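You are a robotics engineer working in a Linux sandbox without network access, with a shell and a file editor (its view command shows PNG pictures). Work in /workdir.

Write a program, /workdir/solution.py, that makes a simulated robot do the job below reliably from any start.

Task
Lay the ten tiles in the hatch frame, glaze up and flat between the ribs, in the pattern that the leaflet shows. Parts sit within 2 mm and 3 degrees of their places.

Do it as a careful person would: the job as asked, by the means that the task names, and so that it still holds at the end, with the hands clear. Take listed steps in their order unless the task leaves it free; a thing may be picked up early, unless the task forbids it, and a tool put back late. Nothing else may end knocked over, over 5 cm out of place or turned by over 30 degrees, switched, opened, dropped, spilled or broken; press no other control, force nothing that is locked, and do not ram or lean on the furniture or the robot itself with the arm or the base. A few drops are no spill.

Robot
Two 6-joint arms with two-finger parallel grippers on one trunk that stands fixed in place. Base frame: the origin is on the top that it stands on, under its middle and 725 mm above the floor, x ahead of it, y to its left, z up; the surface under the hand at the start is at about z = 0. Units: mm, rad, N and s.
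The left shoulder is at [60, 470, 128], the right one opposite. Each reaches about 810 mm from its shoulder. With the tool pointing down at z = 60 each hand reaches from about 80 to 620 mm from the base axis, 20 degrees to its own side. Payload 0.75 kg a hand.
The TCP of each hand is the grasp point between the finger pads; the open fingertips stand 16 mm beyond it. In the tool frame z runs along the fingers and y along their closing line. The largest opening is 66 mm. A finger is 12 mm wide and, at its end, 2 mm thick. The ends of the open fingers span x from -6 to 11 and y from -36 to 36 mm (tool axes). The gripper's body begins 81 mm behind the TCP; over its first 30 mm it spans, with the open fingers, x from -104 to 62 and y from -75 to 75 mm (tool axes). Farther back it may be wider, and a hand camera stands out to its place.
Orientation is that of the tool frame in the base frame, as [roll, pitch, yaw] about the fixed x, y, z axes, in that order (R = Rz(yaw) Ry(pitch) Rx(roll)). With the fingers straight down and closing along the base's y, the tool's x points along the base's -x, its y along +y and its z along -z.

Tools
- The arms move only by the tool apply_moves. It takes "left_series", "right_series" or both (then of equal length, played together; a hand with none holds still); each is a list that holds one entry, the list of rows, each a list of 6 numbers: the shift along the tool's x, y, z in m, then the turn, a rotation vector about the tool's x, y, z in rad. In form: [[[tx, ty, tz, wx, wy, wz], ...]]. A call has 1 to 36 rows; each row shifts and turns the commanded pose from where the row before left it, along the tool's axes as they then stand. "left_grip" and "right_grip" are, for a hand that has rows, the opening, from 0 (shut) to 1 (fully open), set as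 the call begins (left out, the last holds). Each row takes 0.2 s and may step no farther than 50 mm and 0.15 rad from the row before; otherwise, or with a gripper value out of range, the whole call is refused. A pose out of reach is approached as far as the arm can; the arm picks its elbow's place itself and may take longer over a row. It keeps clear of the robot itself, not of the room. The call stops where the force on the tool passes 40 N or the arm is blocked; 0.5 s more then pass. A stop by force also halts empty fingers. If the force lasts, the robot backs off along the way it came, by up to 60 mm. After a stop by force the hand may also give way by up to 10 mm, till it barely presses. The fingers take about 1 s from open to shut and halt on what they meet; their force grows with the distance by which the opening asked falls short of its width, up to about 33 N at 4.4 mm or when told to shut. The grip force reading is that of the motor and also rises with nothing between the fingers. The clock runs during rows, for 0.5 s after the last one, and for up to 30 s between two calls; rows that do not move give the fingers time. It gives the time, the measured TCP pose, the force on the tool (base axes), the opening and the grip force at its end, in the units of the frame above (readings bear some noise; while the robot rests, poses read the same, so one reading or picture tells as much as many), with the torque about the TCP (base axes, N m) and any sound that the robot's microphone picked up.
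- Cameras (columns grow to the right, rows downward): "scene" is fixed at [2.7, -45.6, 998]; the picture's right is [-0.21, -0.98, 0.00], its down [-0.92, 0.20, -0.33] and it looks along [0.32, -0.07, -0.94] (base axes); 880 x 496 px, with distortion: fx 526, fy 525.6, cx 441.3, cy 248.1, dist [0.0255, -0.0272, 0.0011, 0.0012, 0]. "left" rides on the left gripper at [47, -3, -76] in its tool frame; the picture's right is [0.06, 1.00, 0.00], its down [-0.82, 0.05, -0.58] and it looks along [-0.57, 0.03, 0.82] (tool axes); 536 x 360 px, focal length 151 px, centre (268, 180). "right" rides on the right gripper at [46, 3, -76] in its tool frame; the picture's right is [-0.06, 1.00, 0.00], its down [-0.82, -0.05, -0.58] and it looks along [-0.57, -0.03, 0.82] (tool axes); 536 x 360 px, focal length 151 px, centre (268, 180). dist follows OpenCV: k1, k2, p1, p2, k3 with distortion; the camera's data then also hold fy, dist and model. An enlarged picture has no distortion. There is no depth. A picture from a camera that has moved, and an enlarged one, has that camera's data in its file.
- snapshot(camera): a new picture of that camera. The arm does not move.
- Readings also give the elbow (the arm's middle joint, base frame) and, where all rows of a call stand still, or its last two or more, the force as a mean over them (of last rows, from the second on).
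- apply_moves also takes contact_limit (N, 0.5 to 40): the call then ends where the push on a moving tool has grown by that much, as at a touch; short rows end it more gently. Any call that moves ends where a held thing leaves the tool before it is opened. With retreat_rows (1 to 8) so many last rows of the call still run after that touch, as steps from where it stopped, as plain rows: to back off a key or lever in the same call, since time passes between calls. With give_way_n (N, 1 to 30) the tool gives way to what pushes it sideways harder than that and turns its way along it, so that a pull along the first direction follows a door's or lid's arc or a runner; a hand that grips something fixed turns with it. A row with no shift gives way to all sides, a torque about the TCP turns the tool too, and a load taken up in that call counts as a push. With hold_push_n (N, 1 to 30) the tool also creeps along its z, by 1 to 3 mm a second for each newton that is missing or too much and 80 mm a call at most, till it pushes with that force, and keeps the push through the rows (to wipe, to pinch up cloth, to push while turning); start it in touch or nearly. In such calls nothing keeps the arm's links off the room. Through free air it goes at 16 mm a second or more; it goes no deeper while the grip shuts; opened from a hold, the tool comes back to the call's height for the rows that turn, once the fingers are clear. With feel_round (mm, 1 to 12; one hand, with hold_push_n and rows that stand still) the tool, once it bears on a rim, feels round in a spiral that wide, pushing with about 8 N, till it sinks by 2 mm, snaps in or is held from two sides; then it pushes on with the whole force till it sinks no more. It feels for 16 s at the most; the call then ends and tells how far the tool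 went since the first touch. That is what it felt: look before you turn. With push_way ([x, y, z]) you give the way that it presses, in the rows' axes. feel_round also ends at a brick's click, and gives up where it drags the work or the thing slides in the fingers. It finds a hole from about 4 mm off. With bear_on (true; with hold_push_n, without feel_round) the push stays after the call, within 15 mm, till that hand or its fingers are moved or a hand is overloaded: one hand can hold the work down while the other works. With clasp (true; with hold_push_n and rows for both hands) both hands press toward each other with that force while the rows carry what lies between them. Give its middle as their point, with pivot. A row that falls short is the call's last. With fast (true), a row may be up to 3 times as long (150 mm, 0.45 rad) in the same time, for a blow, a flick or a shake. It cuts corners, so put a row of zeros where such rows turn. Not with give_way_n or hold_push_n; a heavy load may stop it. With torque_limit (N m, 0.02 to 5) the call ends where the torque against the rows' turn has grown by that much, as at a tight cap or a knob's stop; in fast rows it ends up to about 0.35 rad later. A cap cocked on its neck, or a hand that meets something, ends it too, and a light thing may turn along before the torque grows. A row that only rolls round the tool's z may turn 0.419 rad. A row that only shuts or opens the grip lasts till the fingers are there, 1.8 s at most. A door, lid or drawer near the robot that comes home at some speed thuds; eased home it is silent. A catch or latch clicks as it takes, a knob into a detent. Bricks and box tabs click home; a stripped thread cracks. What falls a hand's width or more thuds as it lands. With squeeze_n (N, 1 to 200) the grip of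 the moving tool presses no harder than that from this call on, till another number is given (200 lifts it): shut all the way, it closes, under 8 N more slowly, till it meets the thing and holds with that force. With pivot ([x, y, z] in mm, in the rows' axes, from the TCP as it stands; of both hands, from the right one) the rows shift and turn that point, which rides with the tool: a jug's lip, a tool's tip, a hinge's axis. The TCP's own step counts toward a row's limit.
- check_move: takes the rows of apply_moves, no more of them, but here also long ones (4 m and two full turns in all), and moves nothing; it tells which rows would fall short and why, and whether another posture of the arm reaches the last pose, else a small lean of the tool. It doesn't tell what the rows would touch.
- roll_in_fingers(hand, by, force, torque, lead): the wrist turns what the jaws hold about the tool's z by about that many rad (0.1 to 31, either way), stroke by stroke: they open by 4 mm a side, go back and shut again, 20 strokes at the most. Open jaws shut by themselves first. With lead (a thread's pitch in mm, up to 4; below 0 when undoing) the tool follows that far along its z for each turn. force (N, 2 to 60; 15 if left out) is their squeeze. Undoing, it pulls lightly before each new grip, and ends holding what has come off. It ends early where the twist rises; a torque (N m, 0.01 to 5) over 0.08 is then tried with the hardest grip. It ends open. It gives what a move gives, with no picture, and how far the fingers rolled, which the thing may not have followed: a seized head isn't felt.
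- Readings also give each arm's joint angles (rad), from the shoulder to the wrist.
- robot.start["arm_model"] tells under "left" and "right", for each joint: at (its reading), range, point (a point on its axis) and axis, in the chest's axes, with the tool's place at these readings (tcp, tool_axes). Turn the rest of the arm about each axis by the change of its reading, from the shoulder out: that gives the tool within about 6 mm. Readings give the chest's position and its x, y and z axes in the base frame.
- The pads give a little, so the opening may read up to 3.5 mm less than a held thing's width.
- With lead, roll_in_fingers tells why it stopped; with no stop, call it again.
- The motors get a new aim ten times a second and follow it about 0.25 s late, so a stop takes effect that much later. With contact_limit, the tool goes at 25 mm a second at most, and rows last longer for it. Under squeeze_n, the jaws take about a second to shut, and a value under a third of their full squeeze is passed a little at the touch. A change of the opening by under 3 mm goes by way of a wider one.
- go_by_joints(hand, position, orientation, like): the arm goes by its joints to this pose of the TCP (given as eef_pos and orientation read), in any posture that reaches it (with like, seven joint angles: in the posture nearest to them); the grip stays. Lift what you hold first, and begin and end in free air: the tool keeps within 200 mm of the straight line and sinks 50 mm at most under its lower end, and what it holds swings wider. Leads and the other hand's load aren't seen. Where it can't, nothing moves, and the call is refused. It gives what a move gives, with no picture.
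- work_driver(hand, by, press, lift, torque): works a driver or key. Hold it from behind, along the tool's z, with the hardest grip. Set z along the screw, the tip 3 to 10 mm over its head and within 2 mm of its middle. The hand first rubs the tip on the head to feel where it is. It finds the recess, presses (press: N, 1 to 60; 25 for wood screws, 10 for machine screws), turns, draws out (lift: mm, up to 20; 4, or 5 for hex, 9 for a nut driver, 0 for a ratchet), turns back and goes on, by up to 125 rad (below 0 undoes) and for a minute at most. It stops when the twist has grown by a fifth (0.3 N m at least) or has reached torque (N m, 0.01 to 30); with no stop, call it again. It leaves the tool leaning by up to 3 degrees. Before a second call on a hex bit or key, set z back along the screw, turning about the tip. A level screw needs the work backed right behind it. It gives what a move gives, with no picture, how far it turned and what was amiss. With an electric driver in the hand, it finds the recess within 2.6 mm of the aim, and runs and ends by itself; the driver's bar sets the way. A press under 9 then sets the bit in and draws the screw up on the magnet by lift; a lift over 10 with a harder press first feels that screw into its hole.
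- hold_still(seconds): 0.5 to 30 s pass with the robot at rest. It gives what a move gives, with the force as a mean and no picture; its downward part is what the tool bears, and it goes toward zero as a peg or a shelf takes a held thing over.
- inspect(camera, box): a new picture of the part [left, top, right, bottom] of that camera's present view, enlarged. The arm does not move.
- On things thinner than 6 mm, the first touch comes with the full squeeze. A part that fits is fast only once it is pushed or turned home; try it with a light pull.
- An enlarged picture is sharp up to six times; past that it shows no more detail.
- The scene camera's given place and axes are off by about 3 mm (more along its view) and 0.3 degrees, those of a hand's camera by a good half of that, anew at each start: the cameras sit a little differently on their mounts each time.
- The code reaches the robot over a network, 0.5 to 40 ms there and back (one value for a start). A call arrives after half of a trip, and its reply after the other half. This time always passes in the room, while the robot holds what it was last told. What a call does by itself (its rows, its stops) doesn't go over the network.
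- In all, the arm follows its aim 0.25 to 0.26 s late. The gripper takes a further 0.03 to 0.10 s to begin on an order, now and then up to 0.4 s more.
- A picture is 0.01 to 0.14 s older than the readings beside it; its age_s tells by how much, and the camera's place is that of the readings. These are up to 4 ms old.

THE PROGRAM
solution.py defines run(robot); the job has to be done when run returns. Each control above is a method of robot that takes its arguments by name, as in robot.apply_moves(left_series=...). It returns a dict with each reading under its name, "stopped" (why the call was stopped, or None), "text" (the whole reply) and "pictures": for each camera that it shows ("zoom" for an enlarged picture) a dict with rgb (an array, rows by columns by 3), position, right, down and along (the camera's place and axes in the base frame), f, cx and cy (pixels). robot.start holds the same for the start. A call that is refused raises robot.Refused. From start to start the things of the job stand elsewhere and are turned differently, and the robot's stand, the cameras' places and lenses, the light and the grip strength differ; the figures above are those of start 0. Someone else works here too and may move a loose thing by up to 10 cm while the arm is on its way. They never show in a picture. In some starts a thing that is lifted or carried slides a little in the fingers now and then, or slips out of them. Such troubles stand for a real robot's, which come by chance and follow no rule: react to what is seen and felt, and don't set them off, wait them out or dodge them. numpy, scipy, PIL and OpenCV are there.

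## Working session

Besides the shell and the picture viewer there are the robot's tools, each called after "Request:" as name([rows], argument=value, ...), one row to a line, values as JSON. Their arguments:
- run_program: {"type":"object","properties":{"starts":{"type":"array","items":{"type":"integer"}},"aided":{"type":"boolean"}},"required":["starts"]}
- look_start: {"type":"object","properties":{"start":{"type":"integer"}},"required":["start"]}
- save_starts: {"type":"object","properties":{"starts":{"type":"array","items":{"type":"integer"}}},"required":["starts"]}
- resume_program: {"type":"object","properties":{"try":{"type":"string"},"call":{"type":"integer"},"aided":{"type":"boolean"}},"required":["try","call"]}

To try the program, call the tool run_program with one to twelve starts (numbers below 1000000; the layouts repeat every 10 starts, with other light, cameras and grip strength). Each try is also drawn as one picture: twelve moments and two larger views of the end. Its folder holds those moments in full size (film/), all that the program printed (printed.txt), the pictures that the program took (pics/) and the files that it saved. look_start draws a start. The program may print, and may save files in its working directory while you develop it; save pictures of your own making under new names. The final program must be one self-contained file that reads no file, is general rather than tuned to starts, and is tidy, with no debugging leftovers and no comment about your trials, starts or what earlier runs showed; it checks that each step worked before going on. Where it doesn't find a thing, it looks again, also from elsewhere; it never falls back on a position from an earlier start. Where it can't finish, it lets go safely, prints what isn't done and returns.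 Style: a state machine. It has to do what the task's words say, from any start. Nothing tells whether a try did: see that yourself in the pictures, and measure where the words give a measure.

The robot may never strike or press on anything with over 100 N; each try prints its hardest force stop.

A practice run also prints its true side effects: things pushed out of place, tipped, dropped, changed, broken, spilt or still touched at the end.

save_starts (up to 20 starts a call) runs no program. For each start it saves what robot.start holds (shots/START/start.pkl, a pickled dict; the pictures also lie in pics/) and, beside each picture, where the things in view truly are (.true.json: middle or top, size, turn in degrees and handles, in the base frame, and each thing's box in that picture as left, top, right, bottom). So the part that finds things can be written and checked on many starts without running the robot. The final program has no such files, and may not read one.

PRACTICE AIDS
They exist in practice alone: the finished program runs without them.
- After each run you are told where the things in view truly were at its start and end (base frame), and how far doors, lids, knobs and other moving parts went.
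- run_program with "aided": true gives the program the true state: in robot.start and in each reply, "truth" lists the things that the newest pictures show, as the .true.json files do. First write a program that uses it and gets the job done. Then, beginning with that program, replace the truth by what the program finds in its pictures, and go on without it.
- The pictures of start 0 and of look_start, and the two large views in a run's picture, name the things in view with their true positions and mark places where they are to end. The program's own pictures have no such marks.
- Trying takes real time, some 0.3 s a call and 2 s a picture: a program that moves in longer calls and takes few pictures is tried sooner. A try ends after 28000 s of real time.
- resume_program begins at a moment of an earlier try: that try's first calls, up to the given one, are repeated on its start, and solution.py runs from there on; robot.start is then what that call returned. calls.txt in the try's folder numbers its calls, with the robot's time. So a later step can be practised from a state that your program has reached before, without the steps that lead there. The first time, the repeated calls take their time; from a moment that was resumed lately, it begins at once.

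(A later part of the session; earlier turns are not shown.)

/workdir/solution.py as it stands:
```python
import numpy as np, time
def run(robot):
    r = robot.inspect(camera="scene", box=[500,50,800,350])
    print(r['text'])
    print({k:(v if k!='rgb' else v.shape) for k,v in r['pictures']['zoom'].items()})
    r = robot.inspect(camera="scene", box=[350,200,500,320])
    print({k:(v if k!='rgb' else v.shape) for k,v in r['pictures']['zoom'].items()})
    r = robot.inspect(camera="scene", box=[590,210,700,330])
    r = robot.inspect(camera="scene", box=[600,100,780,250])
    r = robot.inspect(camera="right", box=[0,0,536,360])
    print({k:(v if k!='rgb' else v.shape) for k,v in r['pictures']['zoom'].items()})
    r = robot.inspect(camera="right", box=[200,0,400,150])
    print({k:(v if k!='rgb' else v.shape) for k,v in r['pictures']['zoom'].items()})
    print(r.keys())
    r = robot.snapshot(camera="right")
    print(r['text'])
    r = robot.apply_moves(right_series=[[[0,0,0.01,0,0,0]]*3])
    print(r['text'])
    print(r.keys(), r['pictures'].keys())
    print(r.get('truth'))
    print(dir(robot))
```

Request:
run_program(starts=[8], aided=true)

```text
start 8: the program ran to its end; ended at 2 s after 8 calls; force stops 0; side effects: none; picture: runs/002_start8/film.png
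truly, at the start (base frame, mm): hatch frame middle [351.0, -144.0, 7.0], turned -98.0 degrees; long tile middle [162.0, -330.0, 5.0], turned -2.0 degrees; long tile middle [525.0, 144.0, 5.0], turned -101.0 degrees; long tile middle [488.0, -403.0, 5.0], turned -92.0 degrees; long tile middle [272.0, 32.0, 5.0], turned -1.0 degrees; square tile middle [266.0, -433.0, 5.0], turned -110.0 degrees; square tile middle [422.0, 185.0, 5.0], turned -119.0 degrees; narrow tile middle [460.0, 21.0, 5.0], turned -77.0 degrees; narrow tile middle [402.0, -398.0, 5.0], turned -27.0 degrees; narrow tile middle [281.0, 201.0, 5.0], turned 14.0 degrees; narrow tile middle [370.0, -515.0, 5.0], turned 25.0 degrees; leaflet middle [641.0, -235.0, 133.0], turned -92.0 degrees
truly, at the end (base frame, mm): hatch frame middle [351.0, -144.0, 7.0], turned -98.0 degrees; long tile middle [162.0, -330.0, 5.0], turned -2.0 degrees; long tile middle [525.0, 144.0, 5.0], turned -101.0 degrees; long tile middle [488.0, -403.0, 5.0], turned -92.0 degrees; long tile middle [272.0, 32.0, 5.0], turned -1.0 degrees; square tile middle [266.0, -433.0, 5.0], turned -110.0 degrees; square tile middle [422.0, 185.0, 5.0], turned -119.0 degrees; narrow tile middle [460.0, 21.0, 5.0], turned -77.0 degrees; narrow tile middle [402.0, -398.0, 5.0], turned -27.0 degrees; narrow tile middle [281.0, 201.0, 5.0], turned 14.0 degrees; narrow tile middle [370.0, -515.0, 5.0], turned 25.0 degrees; leaflet middle [641.0, -235.0, 133.0], turned -92.0 degrees
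ft_eef_pos', 'left_orientation', 'left_force', 'left_torque', 'left_finger_gap', 'left_gripper_force', 'left_joint angles', 'left_elbow', 'right_eef_pos', 'right_orientation', 'right_force', 'right_torque', 'right_finger_gap', 'right_gripper_force', 'right_joint angles', 'right_elbow', "right joints allow a turn about the tool's z of", 'chest position', 'chest axes', 'truth', 'pictures']) dict_keys([])
[{'name': 'hatch frame', 'centre': [351.0, -144.0, 7.0], 'size': [218.0, 183.0, 13.0], 'yaw': -98.0, 'tilt': 0, 'foot_top_z': [0.0, 13.0]}, {'name': 'long tile', 'centre': [162.0, -330.0, 5.0], 'size': [101.0, 49.0, 10.0], 'yaw': -2.0, 'tilt': 0, 'foot_top_z': [0.0, 10.0]}, {'name': 'long tile', 'centre': [525.0, 144.0, 5.0], 'size': [101.0, 49.0, 10.0], 'yaw': -101.0, 'tilt': 0, 'foot_top_z': [0.0, 10.0]}, {'name': 'long tile', 'centre': [488.0, -403.0, 5.0], 'size': [101.0, 49.0, 10.0], 'yaw': -92.0, 'tilt': 0, 'foot_top_z': [0.0, 10.0]}, {'name': 'long tile', 'centre': [272.0, 32.0, 5.0], 'size': [101.0, 49.0, 10.0], 'yaw': -1.0, 'tilt': 0, 'foot_top_z': [0.0, 10.0]}, {'name': 'square tile', 'centre': [266.0, -433.0, 5.0], 'size': [49.0, 49.0, 10.0], 'yaw': -110.0, 'tilt': 0, 'foot_top_z': [0.0, 10.0]}, {'name': 'square tile', 'centre': [422.0, 185.0, 5.0], 'size': [49.0, 49.0, 10.0], 'yaw': -119.0, 'tilt': 0, 'foot_top_z': [0.0, 10.0]}, {'name': 'narrow tile', 'centre': [460.0, 21.0, 5.0], 'size': [49.0, 23.0, 10.0], 'yaw': -77.0, 'tilt': 0, 'foot_top_z': [0.0, 10.0]}, {'name': 'narrow tile', 'centre': [402.0, -398.0, 5.0], 'size': [49.0, 23.0, 10.0], 'yaw': -27.0, 'tilt': 0, 'foot_top_z': [0.0, 10.0]}, {'name': 'narrow tile', 'centre': [281.0, 201.0, 5.0], 'size': [49.0, 23.0, 10.0], 'yaw': 14.0, 'tilt': 0, 'foot_top_z': [0.0, 10.0]}, {'name': 'narrow tile', 'centre':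 [370.0, -515.0, 5.0], 'size': [49.0, 23.0, 10.0], 'yaw': 25.0, 'tilt': 0, 'foot_top_z': [0.0, 10.0]}, {'name': 'leaflet', 'centre': [641.0, -235.0, 133.0], 'size': [420.0, 193.0, 265.0], 'yaw': -92.0, 'tilt': 0, 'foot_top_z': [0.0, 265.0]}]
['Refused', '__class__', '__delattr__', '__dict__', '__dir__', '__doc__', '__eq__', '__firstlineno__', '__format__', '__ge__', '__getattr__', '__getattribute__', '__getstate__', '__gt__', '__hash__', '__init__', '__init_subclass__', '__le__', '__lt__', '__module__', '__ne__', '__new__', '__reduce__', '__reduce_ex__', '__repr__', '__setattr__', '__sizeof__', '__static_attributes__', '__str__', '__subclasshook__', '__weakref__', '_answer', '_n', 'start']
```

```bash
cd /workdir && ls -R runs/002_start8 && head -c 5000 runs/002_start8/printed.txt; cat runs/002_start8/calls.txt
```

```text
runs/002_start8:
calls.txt
film
film.png
pics
printed.txt
solution.py

runs/002_start8/film:
00_0s.png
01_0s.png
02_0s.png
03_0s.png
04_0s.png
05_0s.png
06_2s.png
07_2s.png
08_2s.png
09_2s.png
10_2s.png
11_2s.png

runs/002_start8/pics:
000_left.json
000_left.png
000_right.json
000_right.png
000_scene.json
000_scene.png
001_zoom.json
001_zoom.png
002_zoom.json
002_zoom.png
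003_zoom.json
003_zoom.png
004_zoom.json
004_zoom.png
005_zoom.json
005_zoom.png
006_zoom.json
006_zoom.png
007_right.json
007_right.png
1.66 times; it has an f, cx and cy of its own
{'position': array([  61. , -898.4,  634.5]), 'right': array([ 0.9209, -0.3899,  0.    ]), 'down': array([-0.236 , -0.5574, -0.796 ]), 'along': array([ 0.3104,  0.733 , -0.6053]), 'f': 1016.6, 'cx': 148.6, 'cy': 328.4, 'age_s': 0.028, 'rgb': (497, 880, 3)}
{'position': array([  61. , -898.4,  634.5]), 'right': array([ 0.9209, -0.3899,  0.    ]), 'down': array([-0.236 , -0.5574, -0.796 ]), 'along': array([ 0.3104,  0.733 , -0.6053]), 'f': 2537.6, 'cx': 507.5, 'cy': 199.3, 'age_s': 0.021, 'rgb': (497, 880, 3)}
{'position': array([ 316.8, -332.1,  362. ]), 'right': array([ 0.0574,  0.9983, -0.0094]), 'down': array([ 0.8223, -0.0419,  0.5675]), 'along': array([ 0.5662, -0.0403, -0.8233]), 'f': 151.2, 'cx': 268.0, 'cy': 180.0, 'age_s': 0.032, 'rgb': (360, 536, 3)}
{'position': array([ 316.8, -332.1,  362.1]), 'right': array([ 0.0574,  0.9983, -0.0095]), 'down': array([ 0.8225, -0.0419,  0.5674]), 'along': array([ 0.566 , -0.0404, -0.8234]), 'f': 362.9, 'cx': 191.2, 'cy': 432.0, 'age_s': 0.048, 'rgb': (360, 536, 3)}
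dict_keys(['stopped', 'text', '2.40 times; it has an f, cx and cy of its own', 'truth', 'pictures'])
taken
clock: 1.6
left_eef_pos: [350.8, 49.5, 207.5]
left_orientation: [3.131, -0.01, 3.14]
left_force: [-7.4, 9.6, -6.4]
left_torque: [-0.23, -0.29, 0.02]
left_finger_gap: 65.9
left_gripper_force: 0.0
left_joint angles: [0.965, 0.618, 0.0, 0.721, 0.003, 1.819, 0.963]
left_elbow: [188.3, 287.2, 337.2]
right_eef_pos: [362.7, -333.7, 255.0]
right_orientation: [-3.129, -0.019, -3.14]
right_force: [10.9, 5.4, 6.1]
right_torque: [-0.11, 0.27, 0.01]
right_finger_gap: 66.2
right_gripper_force: 0.1
right_joint angles: [0.424, -0.073, 0.0, 1.567, -0.002, 1.67, 0.421]
right_elbow: [94.6, -457.3, 430.9]
right joints allow a turn about the tool's z of: [2.618, -3.491]
chest position: [0.1, -0.1, 128.1]
chest axes: [[1.0, 0.0, 0.0], [0.0, 1.0, 0.0], [0.0, 0.0, 1.0]]
dict_keys(['stopped', 'text', 'clock', 'left_eef_pos', 'left_orientation', 'left_force', 'left_torque', 'left_finger_gap', 'left_gripper_force', 'left_joint angles', 'left_elbow', 'right_eef_pos', 'right_orientation', 'right_force', 'right_torque', 'right_finger_gap', 'right_gripper_force', 'right_joint angles', 'right_elbow', "right joints allow a turn about the tool's z of", 'chest position', 'chest axes', 'truth', 'pictures']) dict_keys([])
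[{'name': 'hatch frame', 'centre': [351.0, -144.0, 7.0], 'size': [218.0, 183.0, 13.0], 'yaw': -98.0, 'tilt': 0, 'foot_top_z': [0.0, 13.0]}, {'name': 'long tile', 'centre': [162.0, -330.0, 5.0], 'size': [101.0, 49.0, 10.0], 'yaw': -2.0, 'tilt': 0, 'foot_top_z': [0.0, 10.0]}, {'name': 'long tile', 'centre': [525.0, 144.0, 5.0], 'size': [101.0, 49.0, 10.0], 'yaw': -101.0, 'tilt': 0, 'foot_top_z': [0.0, 10.0]}, {'name': 'long tile', 'centre': [488.0, -403.0, 5.0], 'size': [101.0, 49.0, 10.0], 'yaw': -92.0, 'tilt': 0, 'foot_top_z': [0.0, 10.0]}, {'name': 'long tile', 'centre': [272.0, 32.0, 5.0], 'size': [101.0, 49.0, 10.0], 'yaw': -1.0, 'tilt': 0, 'foot_top_z': [0.0, 10.0]}, {'name': 'square tile', 'centre': [266.0, -433.0, 5.0], 'size': [49.0, 49.0, 10.0], 'yaw': -110.0, 'tilt': 0, 'foot_top_z': [0.0, 10.0]}, {'name': 'square tile', 'centre': [422.0, 185.0, 5.0], 'size': [49.0, 49.0, 10.0], 'yaw': -119.0, 'tilt': 0, 'foot_top_z': [0.0, 10.0]}, {'name': 'narrow tile', 'centre': [460.0, 21.0, 5.0], 'size': [49.0, 23.0, 10.0], 'yaw': -77.0, 'tilt': 0, 'foot_top_z': [0.0, 10.0]}, {'name': 'narrow tile', 'centre': [402.0, -398.0, 5.0], 'size': [49.0, 23.0, 10.0], 'yaw': -27.0, 'tilt': 0, 'foot_top_z': [0.0, 10.0]}, {'name': 'narrow tile', 'centre': [281.0, 201.0, 5.0], 'size': [49.0, 23.0, 10.0], 'yaw': 14.0, 'tilt': 0, 'foot_top_z': [0.0, 10.0]}, {'name': 'narrow tile', 'centre': [370.0, -515.0, 5.0], 'size': [49.0, 23.0, 10.0], 'yaw': 25.0, 'tilt': 0, 'foot_top_z': [0.0, 10.0]}, {'name': 'leaflet', 'centre': [641.0, -235.0, 133.0], 'size': [420.0, 193.0, 265.0], 'yaw': -92.0, 'tilt': 0, 'foot_top_z': [0.0, 265.0]}]
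['Refused', '__class__', '__delattr__', '__dict__', '__dir__', '__doc__', '__eq__', '__firstlineno__', '__format__', '__ge__', '__getattr__', '__getattribute__', '__getstate__', '__gt__', '__hash__', '__init__', '__init_subclass__', '__le__', '__lt__', '__module__', '__ne__', '__new__', '__reduce__', '__reduce_ex__', '__repr__', '__setattr__', '__sizeof__', '__static_attributes__', '__str__', '__subclasshook__', '__weakref__', '_answer', '_n', 'start']
1 0.1 s inspect
2 0.1 s inspect
3 0.2 s inspect
4 0.2 s inspect
5 0.3 s inspect
6 0.3 s inspect
7 0.4 s snapshot
8 1.6 s apply_moves
```

View /workdir/runs/002_start8/pics/001_zoom.png

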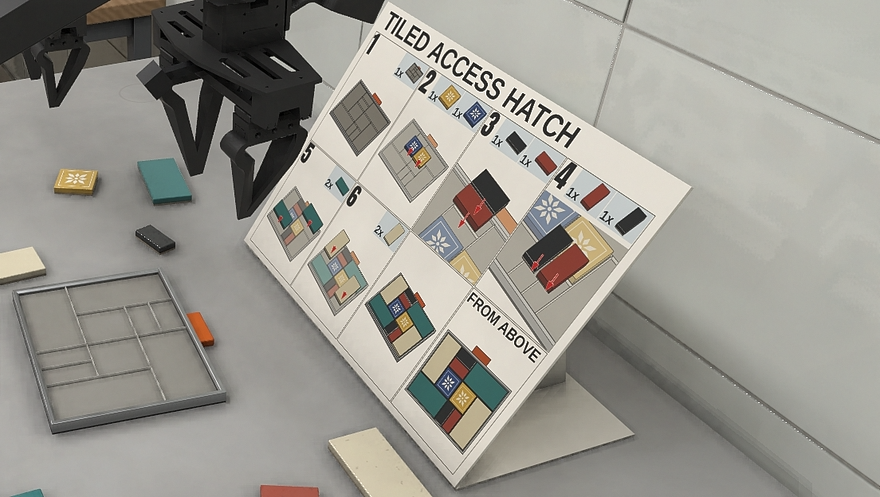

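View /workdir/runs/002_start8/pics/002_zoom.png

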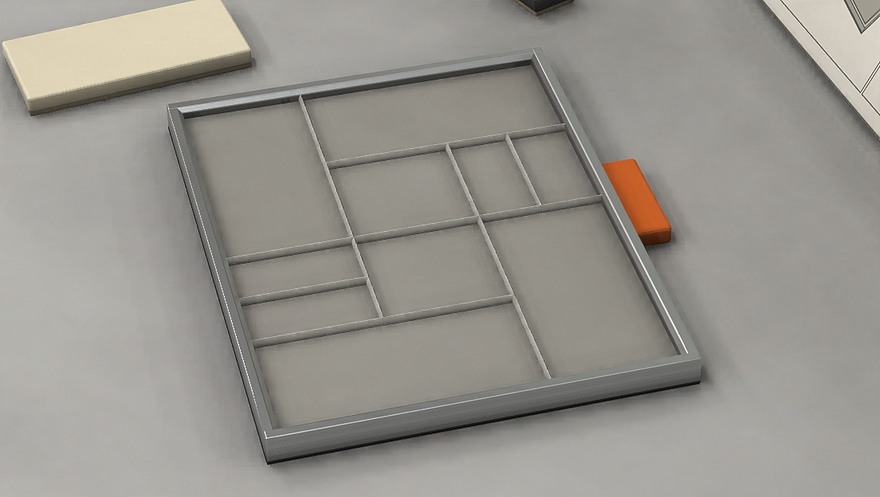

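View /workdir/runs/002_start8/pics/003_zoom.png

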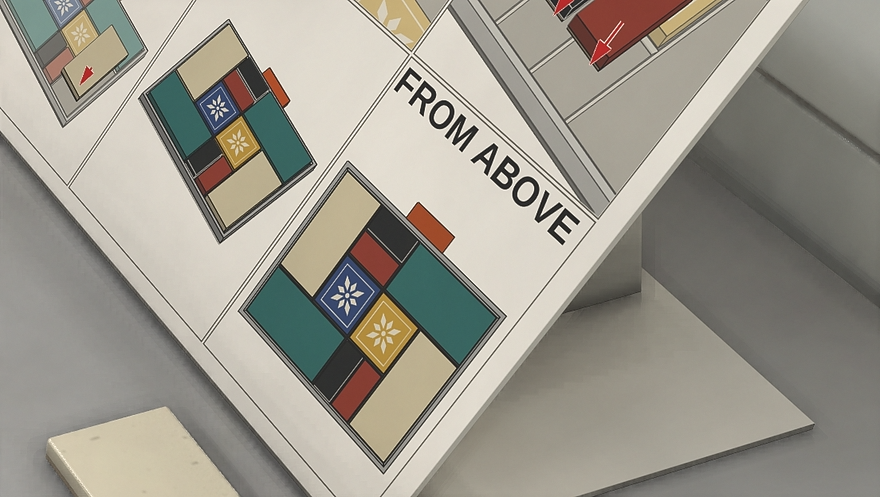

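View /workdir/runs/002_start8/pics/004_zoom.png

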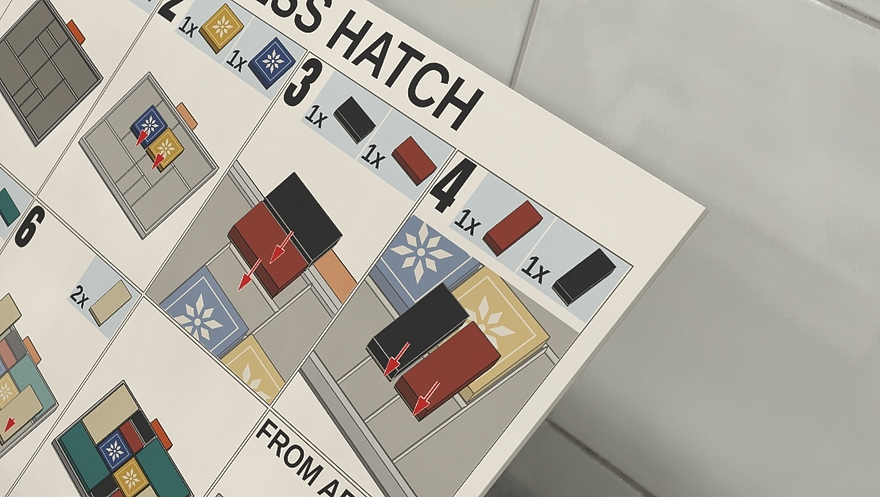

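View /workdir/runs/002_start8/pics/006_zoom.png

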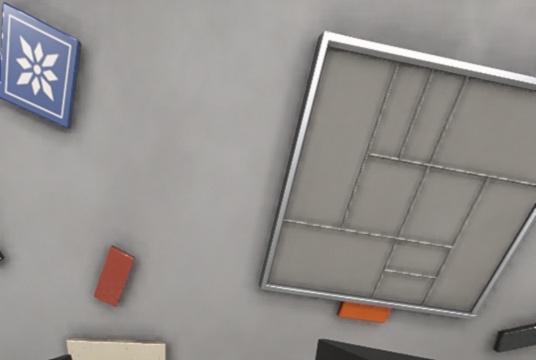

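View /workdir/runs/002_start8/film.png

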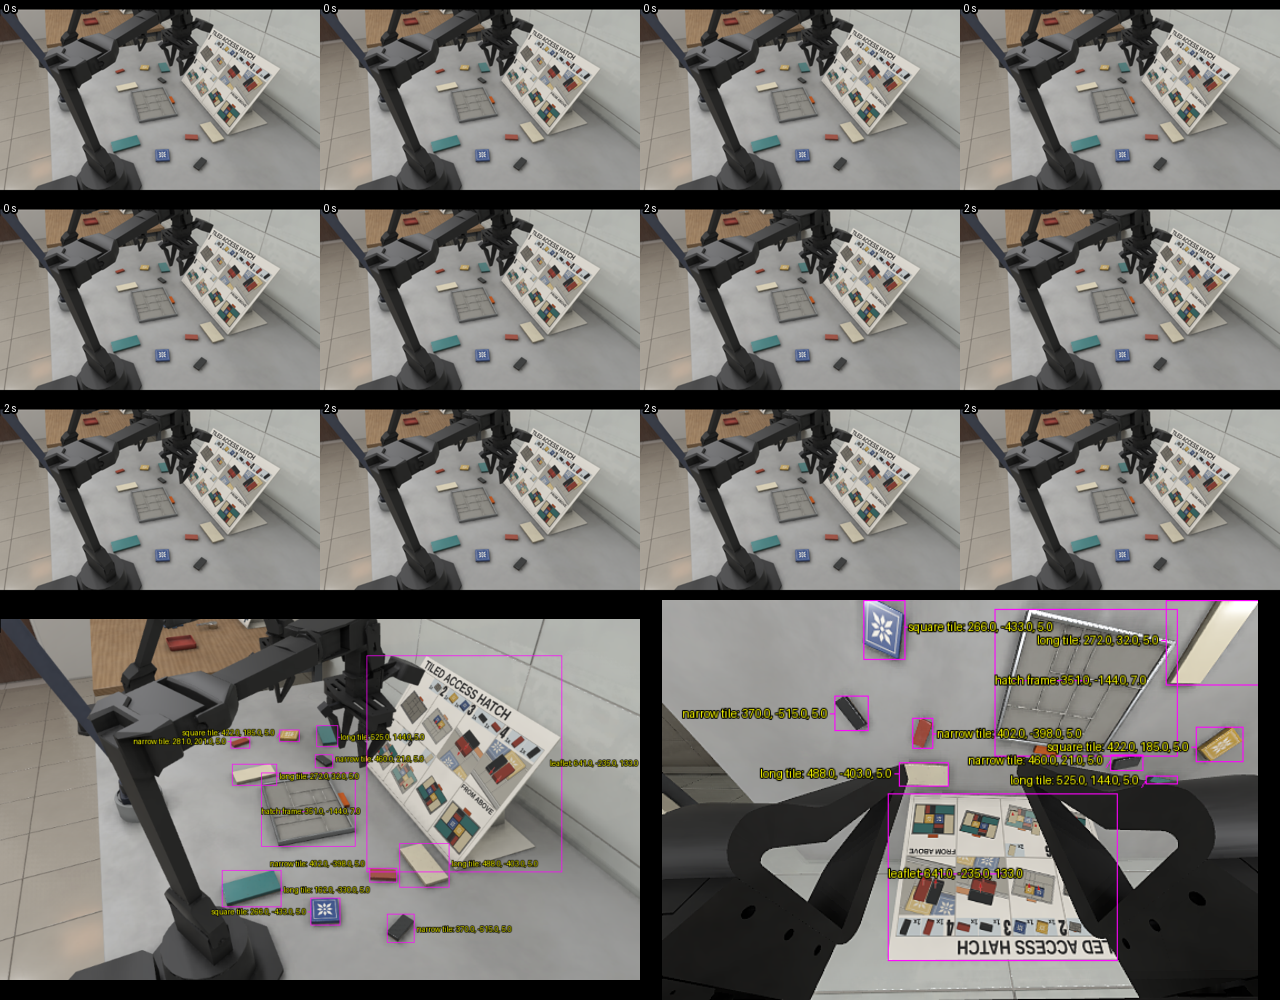

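```bash
cd /workdir
mkdir -p dev && cat > dev/base.py <<'EOF'
import numpy as np, pickle, time
from scipy.spatial.transform import Rotation as Rot
DOWN = np.diag([-1., 1., -1.])
def rz(a):
    c, s = np.cos(a), np.sin(a)
    return np.array([[c, -s, 0], [s, c, 0], [0, 0, 1.]])
def read_pose(r, h):
    return np.array(r[h+'_eef_pos'], float), Rot.from_euler('xyz', r[h+'_orientation']).as_matrix()
class Rig:
    def __init__(s, robot):
        s.robot = robot; s.r = robot.start; s.log = []
        s.cmd = {h: read_pose(s.r, h) for h in ('left', 'right')}
        s.log.append(('start', None, s.strip(s.r), dict(s.cmd)))
    def strip(s, r):
        d = {k: v for k, v in r.items() if k != 'pictures'}
        d['pictures'] = {c: dict(p) for c, p in r.get('pictures', {}).items()}
        return d
    def rows(s, h, p, R, step=40., turn=0.14, n=None):
        p0, R0 = s.cmd[h]
        w = Rot.from_matrix(R0.T @ R).as_rotvec()
        if n is None:
            n = int(max(1, np.ceil(np.linalg.norm(p-p0)/step), np.ceil(np.linalg.norm(w)/turn)))
        out = []; Rk = R0
        for k in range(n):
            out.append(list(Rk.T @ (p-p0)/n/1000) + list(w/n))
            Rk = Rk @ Rot.from_rotvec(w/n).as_matrix()
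        return [[float(v) for v in r] for r in out]
    def move(s, h, p, R, tag='', grip=None, still=0, step=40., n=None, **kw):
        p = np.array(p, float)
        rows = s.rows(h, p, R, step=step, n=n) + [[0.]*6]*still
        a = {h+'_series': [rows]}
        if grip is not None: a[h+'_grip'] = grip
        t = time.time()
        s.r = s.robot.apply_moves(**a, **kw)
        s.cmd[h] = (p, R)
        s.log.append(('move', dict(tag=tag, h=h, grip=grip, wall=time.time()-t, **kw), s.strip(s.r), dict(s.cmd)))
        if s.r['stopped']: print('STOP', tag, s.r['stopped'])
        return s.r
    def look(s, cam, box=None, tag=''):
        t = time.time()
        r = s.robot.snapshot(camera=cam) if box is None else s.robot.inspect(camera=cam, box=box)
        s.log.append(('look', dict(tag=tag, cam=cam, box=box, wall=time.time()-t), s.strip(r), dict(s.cmd)))
        return list(r['pictures'].values())[0]
    def save(s):
        pickle.dump(s.log, open('log.pkl', 'wb'))
EOF
cat dev/base.py > solution.py; cat >> solution.py <<'EOF'
def run(robot):
    g = Rig(robot)
    try:
        g.move('left', [250, 400, 250], DOWN)
        h = 'right'
        F = np.array([294., -190, 0])
        for z in (200, 140, 90, 50):
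            g.move(h, F+[20, 0, z], DOWN, 'over')
            g.look(h, None, f'z{z}')
            g.look(h, [118, 0, 418, 200], f'z{z}')
        for box in ([223, 20, 313, 80], [223, 80, 313, 140], [100, 60, 190, 120], [350, 60, 440, 120], [223,140,313,200]):
            g.look(h, box, 'detail')
        g.look('scene', [410, 200, 560, 330])
        p = F+[20, 0, 50]
        for ax in range(3):
            for sgn, n in ((1, 10), (-1, 20), (1, 10)):
                for k in range(n):
                    p = p.copy(); p[ax] += sgn*1.0
                    g.move(h, p, DOWN, f'ax{ax}')
        for gr in (0.75, 0.35, 0.0):
            g.move(h, p, DOWN, 'grip', grip=gr, still=5)
            g.look(h, None, f'grip{gr}')
            g.look(h, [178, 110, 358, 230], f'grip{gr}')
    finally:
        g.save()
EOF
```

```text
(no output)
```

Request:
run_program(starts=[0], aided=true)

```text
start 0: the program ran to its end; ended at 100 s after 148 calls; force stops 0; side effects: none; picture: runs/003_start0/film.png
truly, at the start (base frame, mm): hatch frame middle [294.0, -190.0, 7.0], turned -88.0 degrees; long tile middle [260.0, -356.0, 5.0], turned 5.0 degrees; long tile middle [522.0, 86.0, 5.0], turned -60.0 degrees; long tile middle [469.0, -467.0, 5.0], turned -67.0 degrees; long tile middle [266.0, -13.0, 5.0], turned 25.0 degrees; square tile middle [211.0, -460.0, 5.0], turned -70.0 degrees; square tile middle [287.0, 184.0, 5.0], turned -63.0 degrees; narrow tile middle [351.0, 94.0, 5.0], turned -97.0 degrees; narrow tile middle [375.0, -346.0, 5.0], turned 15.0 degrees; narrow tile middle [181.0, 125.0, 5.0], turned 17.0 degrees; narrow tile middle [380.0, -445.0, 5.0], turned -12.0 degrees; leaflet middle [667.0, -254.0, 133.0], turned -86.0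 degrees
truly, at the end (base frame, mm): hatch frame middle [294.0, -190.0, 7.0], turned -88.0 degrees; long tile middle [260.0, -356.0, 5.0], turned 5.0 degrees; long tile middle [522.0, 86.0, 5.0], turned -60.0 degrees; long tile middle [469.0, -467.0, 5.0], turned -67.0 degrees; long tile middle [266.0, -13.0, 5.0], turned 25.0 degrees; square tile middle [211.0, -460.0, 5.0], turned -70.0 degrees; square tile middle [287.0, 184.0, 5.0], turned -63.0 degrees; narrow tile middle [351.0, 94.0, 5.0], turned -97.0 degrees; narrow tile middle [375.0, -346.0, 5.0], turned 15.0 degrees; narrow tile middle [181.0, 125.0, 5.0], turned 17.0 degrees; narrow tile middle [380.0, -445.0, 5.0], turned -12.0 degrees; leaflet middle [667.0, -254.0, 133.0], turned -86.0 degrees
```

```bash
cd /workdir; ls runs/ runs/*0/ 
```

```text
runs/:
002_start8
003_start0

runs/003_start0/:
calls.txt
film
film.png
log.pkl
pics
printed.txt
solution.py
```

```bash
cd /workdir && python3 -c "
import pickle, numpy as np, cv2
np.set_printoptions(precision=1, suppress=True, linewidth=200)
L=pickle.load(open('runs/003_start0/log.pkl','rb'))
ims=[]
for i,(k,a,r,cmd) in enumerate(L):
    if k=='move':
        h=a['h']
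        if i<20 or i%2==0 and i<100 or a['tag']=='grip': print(i,a['tag'],'%.2f'%a['wall'],r['clock'],cmd[h][0],np.array(r[h+'_eef_pos'])-cmd[h][0],r[h+'_orientation'],[x for j,x in enumerate(r[h+'_joint angles']) if j!=2],r[h+'_force'],r[h+'_finger_gap'])
    elif k=='look':
        p=list(r['pictures'].values())[0]
        print(i,a['tag'],'%.2f'%a['wall'],p['f'])
        if a['cam']!='scene': ims.append(p['rgb'][...,::-1])
while len(ims)%3: ims.append(ims[0]*0)
rows=[np.hstack(ims[i:i+3]) for i in range(0,len(ims),3)]
cv2.imwrite('v/a.png',np.vstack(rows[:3]));cv2.imwrite('v/b.png',np.vstack(rows[3:]))
"
```

```text
1  1.76 2.6 [250. 400. 250.] [ 2.6 -0.9  0.7] [-3.128, -0.002, 3.138] [0.339, -0.506, 1.972, 0.014, 1.672, 0.335] [8.8, -4.5, 5.1] 65.9
2 over 1.23 4.3 [ 314. -190.  200.] [-1.8 -6.4  0.9] [-3.129, -0.003, 3.141] [0.829, 0.052, 1.597, -0.005, 1.503, 0.829] [-8.5, -9.4, -4.9] 66.3
3 z200 0.79 151.2
4 z200 0.48 270.1
5 over 0.68 5.3 [ 314. -190.  140.] [1.7 0.  7.3] [-3.141, 0.009, -3.141] [0.834, 0.094, 1.726, -0.005, 1.316, 0.834] [2.1, 0.0, 4.9] 66.3
6 z140 1.06 151.2
7 z140 0.38 270.1
8 over 0.71 6.3 [ 314. -190.   90.] [ 1.8 -0.1  6.7] [-3.141, 0.009, -3.141] [0.834, 0.148, 1.833, -0.005, 1.157, 0.836] [1.9, 0.5, 5.6] 66.3
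9 z90 0.57 151.2
10 z90 0.57 270.1
11 over 0.57 7.1 [ 314. -190.   50.] [2.5 0.6 7.1] [-3.141, 0.007, -3.141] [0.833, 0.209, 1.892, -0.007, 1.035, 0.836] [1.0, 1.7, 4.0] 66.3
12 z50 0.45 151.2
13 z50 0.44 270.1
14 detail 0.36 900.5
15 detail 0.33 900.5
16 detail 0.34 900.5
17 detail 0.33 900.5
18 detail 0.43 900.5
19  1.09 2012.9
20 ax0 0.57 8.1 [ 315. -190.   50.] [1.5 0.4 5.2] [-3.14, 0.007, -3.141] [0.833, 0.215, 1.895, -0.007, 1.03, 0.836] [-1.5, -0.3, 5.0] 66.3
22 ax0 0.51 9.5 [ 317. -190.   50.] [-0.2 -0.2  3.9] [-3.138, 0.005, 3.142] [0.831, 0.216, 1.895, -0.007, 1.03, 0.834] [-4.9, -4.5, 2.2] 66.3
24 ax0 0.52 11.0 [ 319. -190.   50.] [-1.3 -1.2  2. ] [-3.135, 0.002, -3.142] [0.829, 0.223, 1.895, -0.007, 1.03, 0.831] [-7.1, -7.5, 0.4] 66.3
26 ax0 0.51 12.4 [ 321. -190.   50.] [-2.  -1.9  0.9] [-3.133, 0.0, -3.142] [0.824, 0.225, 1.894, -0.007, 1.03, 0.827] [-7.4, -7.8, 2.2] 66.3
28 ax0 0.51 13.9 [ 323. -190.   50.] [-1.7 -2.6  1. ] [-3.133, 0.002, -3.142] [0.819, 0.229, 1.888, -0.007, 1.03, 0.822] [-9.2, -7.8, 1.1] 66.3
30 ax0 0.52 15.3 [ 323. -190.   50.] [-0.5 -2.3  1. ] [-3.135, 0.002, -3.142] [0.817, 0.23, 1.885, -0.007, 1.03, 0.82] [-6.4, -6.2, 0.2] 66.3
32 ax0 1.24 16.8 [ 321. -190.   50.] [ 1.8 -2.   1.1] [-3.135, 0.004, -3.142] [0.817, 0.23, 1.885, -0.007, 1.03, 0.82] [-3.3, -4.9, 1.8] 66.3
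34 ax0 0.54 18.2 [ 319. -190.   50.] [ 3.  -1.4  1.1] [-3.135, 0.002, -3.142] [0.819, 0.232, 1.885, -0.007, 1.03, 0.822] [0.9, 0.8, 2.3] 66.3
36 ax0 0.53 19.6 [ 317. -190.   50.] [ 3.2 -1.4 -0.2] [-3.131, 0.0, 3.141] [0.824, 0.232, 1.888, -0.007, 1.028, 0.826] [5.1, 4.2, 2.4] 66.3
38 ax0 0.52 21.1 [ 315. -190.   50.] [ 2.3 -1.2 -1.7] [-3.129, -0.002, 3.141] [0.829, 0.232, 1.895, -0.007, 1.026, 0.833] [5.8, 5.7, 2.5] 66.3
40 ax0 0.53 22.5 [ 313. -190.   50.] [ 2.9 -0.5 -2.3] [-3.128, -0.003, -3.141] [0.833, 0.23, 1.897, -0.007, 1.025, 0.836] [5.7, 5.9, 2.4] 66.3
42 ax0 0.52 24.0 [ 311. -190.   50.] [ 2.3 -1.4 -3.9] [-3.124, -0.007, -3.141] [0.836, 0.23, 1.906, -0.007, 1.023, 0.84] [5.8, 5.0, -0.4] 66.3
44 ax0 0.61 25.5 [ 309. -190.   50.] [ 2.2 -1.2 -5.2] [-3.122, -0.007, 3.14] [0.841, 0.23, 1.909, -0.007, 1.019, 0.846] [7.9, 7.8, -0.1] 66.3
46 ax0 1.27 27.0 [ 307. -190.   50.] [ 1.8 -1.7 -7. ] [-3.121, -0.009, 3.14] [0.845, 0.23, 1.918, -0.009, 1.016, 0.85] [9.2, 7.1, -1.3] 66.3
48 ax0 0.53 28.4 [ 305. -190.   50.] [ 2.  -1.7 -7.8] [-3.119, -0.01, 3.14] [0.848, 0.229, 1.923, -0.009, 1.014, 0.853] [9.4, 10.1, -1.8] 66.3
50 ax0 0.51 29.9 [ 305. -190.   50.] [ 0.8 -1.9 -8.6] [-3.117, -0.01, 3.14] [0.852, 0.229, 1.927, -0.009, 1.012, 0.857] [6.4, 6.8, -3.5] 66.3
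52 ax0 0.52 31.3 [ 307. -190.   50.] [-1.2 -1.9 -8.4] [-3.117, -0.01, 3.14] [0.852, 0.229, 1.927, -0.009, 1.012, 0.857] [3.0, 4.8, -3.7] 66.3
54 ax0 0.53 32.8 [ 309. -190.   50.] [-2.3 -2.6 -8. ] [-3.119, -0.01, 3.14] [0.848, 0.227, 1.927, -0.009, 1.012, 0.853] [0.3, 0.7, -4.5] 66.3
56 ax0 0.55 34.2 [ 311. -190.   50.] [-3.  -3.2 -7.7] [-3.119, -0.009, 3.14] [0.845, 0.227, 1.925, -0.009, 1.012, 0.85] [-3.2, -2.9, -4.7] 66.3
58 ax0 0.55 35.7 [ 313. -190.   50.] [-2.  -2.2 -5.6] [-3.124, -0.005, 3.14] [0.84, 0.227, 1.918, -0.009, 1.014, 0.845] [-4.7, -4.1, -4.8] 66.3
60 ax1 1.25 37.1 [ 314. -189.   50.] [-1.7 -2.4 -4.3] [-3.128, -0.002, 3.14] [0.84, 0.227, 1.913, -0.009, 1.014, 0.845] [-6.6, -6.4, -2.5] 66.3
62 ax1 0.54 38.6 [ 314. -187.   50.] [-0.7 -3.4 -3.4] [-3.131, 0.0, 3.14] [0.84, 0.227, 1.909, -0.009, 1.014, 0.845] [-5.2, -6.1, -2.6] 66.3
64 ax1 0.54 40.0 [ 314. -185.   50.] [ 0.5 -3.6 -1.5] [-3.135, 0.004, 3.14] [0.84, 0.227, 1.901, -0.009, 1.018, 0.845] [-8.1, -8.8, -1.6] 66.3
66 ax1 0.54 41.5 [ 314. -183.   50.] [ 1.2 -3.   0.5] [-3.136, 0.007, 3.14] [0.843, 0.229, 1.892, -0.009, 1.021, 0.848] [-7.9, -9.4, -0.8] 66.3
68 ax1 0.52 42.9 [ 314. -181.   50.] [ 1.1 -3.6  0.3] [-3.136, 0.007, 3.14] [0.845, 0.23, 1.888, -0.009, 1.021, 0.85] [-7.8, -10.5, -1.1] 66.3
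70 ax1 0.55 44.4 [ 314. -181.   50.] [ 1.2 -2.7  0.2] [-3.138, 0.007, 3.14] [0.846, 0.232, 1.885, -0.009, 1.023, 0.852] [-7.0, -9.6, -0.9] 66.3
72 ax1 0.54 45.8 [ 314. -183.   50.] [ 1.3 -0.6  0.2] [-3.138, 0.007, 3.14] [0.846, 0.232, 1.885, -0.009, 1.023, 0.852] [-2.6, -2.6, 0.9] 66.3
74 ax1 1.25 47.3 [ 314. -185.   50.] [2.4 0.7 0.2] [-3.136, 0.007, 3.14] [0.843, 0.234, 1.885, -0.009, 1.023, 0.85] [1.8, 2.3, 3.2] 66.3
76 ax1 0.51 48.7 [ 314. -187.   50.] [ 2.   0.6 -0.8] [-3.135, 0.003, 3.14] [0.841, 0.234, 1.89, -0.009, 1.023, 0.846] [3.4, 4.6, 3.1] 66.3
78 ax1 0.52 50.2 [ 314. -189.   50.] [ 1.3  0.2 -2.6] [-3.129, 0.0, 3.14] [0.838, 0.234, 1.895, -0.009, 1.023, 0.843] [4.9, 6.2, 0.6] 66.3
80 ax1 0.51 51.6 [ 314. -191.   50.] [ 0.7  0.8 -3.8] [-3.126, -0.002, 3.14] [0.836, 0.232, 1.901, -0.009, 1.021, 0.843] [5.3, 7.3, 0.6] 66.3
82 ax1 0.52 53.0 [ 314. -193.   50.] [ 0.8  0.4 -5. ] [-3.124, -0.005, 3.14] [0.833, 0.232, 1.908, -0.009, 1.019, 0.838] [7.4, 8.8, -1.3] 66.3
84 ax1 0.51 54.5 [ 314. -195.   50.] [ 0.1 -0.8 -7. ] [-3.12, -0.008, 3.14] [0.827, 0.232, 1.916, -0.009, 1.016, 0.833] [8.2, 9.6, -1.5] 66.3
86 ax1 0.54 56.0 [ 314. -197.   50.] [ 0.3 -0.1 -8.2] [-3.119, -0.009, 3.14] [0.826, 0.23, 1.922, -0.009, 1.014, 0.831] [8.1, 9.9, -1.0] 66.3
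88 ax1 1.27 57.4 [ 314. -199.   50.] [-0.2 -0.2 -9.2] [-3.117, -0.012, 3.14] [0.822, 0.23, 1.927, -0.009, 1.011, 0.827] [9.0, 10.6, -1.9] 66.3
90 ax1 0.52 58.8 [ 314. -199.   50.] [-0.3 -1.6 -9.2] [-3.117, -0.011, 3.14] [0.82, 0.227, 1.932, -0.009, 1.009, 0.826] [5.4, 7.5, -4.6] 66.3
92 ax1 0.54 60.3 [ 314. -197.   50.] [-0.2 -3.6 -8.9] [-3.117, -0.011, 3.14] [0.82, 0.227, 1.932, -0.009, 1.009, 0.826] [1.3, 1.2, -4.7] 66.3
94 ax1 0.53 61.7 [ 314. -195.   50.] [-0.3 -4.7 -8.2] [-3.119, -0.008, 3.14] [0.822, 0.225, 1.93, -0.009, 1.009, 0.827] [-1.8, -3.7, -6.3] 66.3
96 ax1 0.57 63.2 [ 314. -193.   50.] [ 0.2 -4.5 -6.5] [-3.122, -0.005, 3.14] [0.824, 0.225, 1.923, -0.009, 1.011, 0.829] [-3.0, -4.6, -4.6] 66.3
98 ax1 0.50 64.6 [ 314. -191.   50.] [-0.6 -4.6 -5.8] [-3.124, -0.003, 3.14] [0.829, 0.225, 1.922, -0.009, 1.012, 0.834] [-3.3, -4.6, -4.4] 66.3
140 grip 1.28 96.2 [ 314. -190.   50.] [-0.5 -3.1 -5.5] [-3.124, -0.003, 3.142] [0.834, 0.23, 1.913, -0.01, 1.014, 0.84] [-1.0, -2.2, -3.2] 50.1
141 grip0.75 0.71 151.2
142 grip0.75 0.47 450.2
143 grip 1.33 98.4 [ 314. -190.   50.] [-0.2 -2.7 -5.1] [-3.126, -0.003, 3.142] [0.834, 0.23, 1.911, -0.01, 1.014, 0.84] [-1.5, -1.0, -2.1] 22.9
144 grip0.35 1.11 151.2
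145 grip0.35 0.37 450.2
146 grip 1.40 100.4 [ 314. -190.   50.] [-0.1 -2.4 -5.1] [-3.126, -0.002, 3.141] [0.834, 0.23, 1.911, -0.01, 1.014, 0.84] [3.3, 2.4, -1.4] 0.0
147 grip0.0 0.70 151.2
148 grip0.0 0.46 450.2
```

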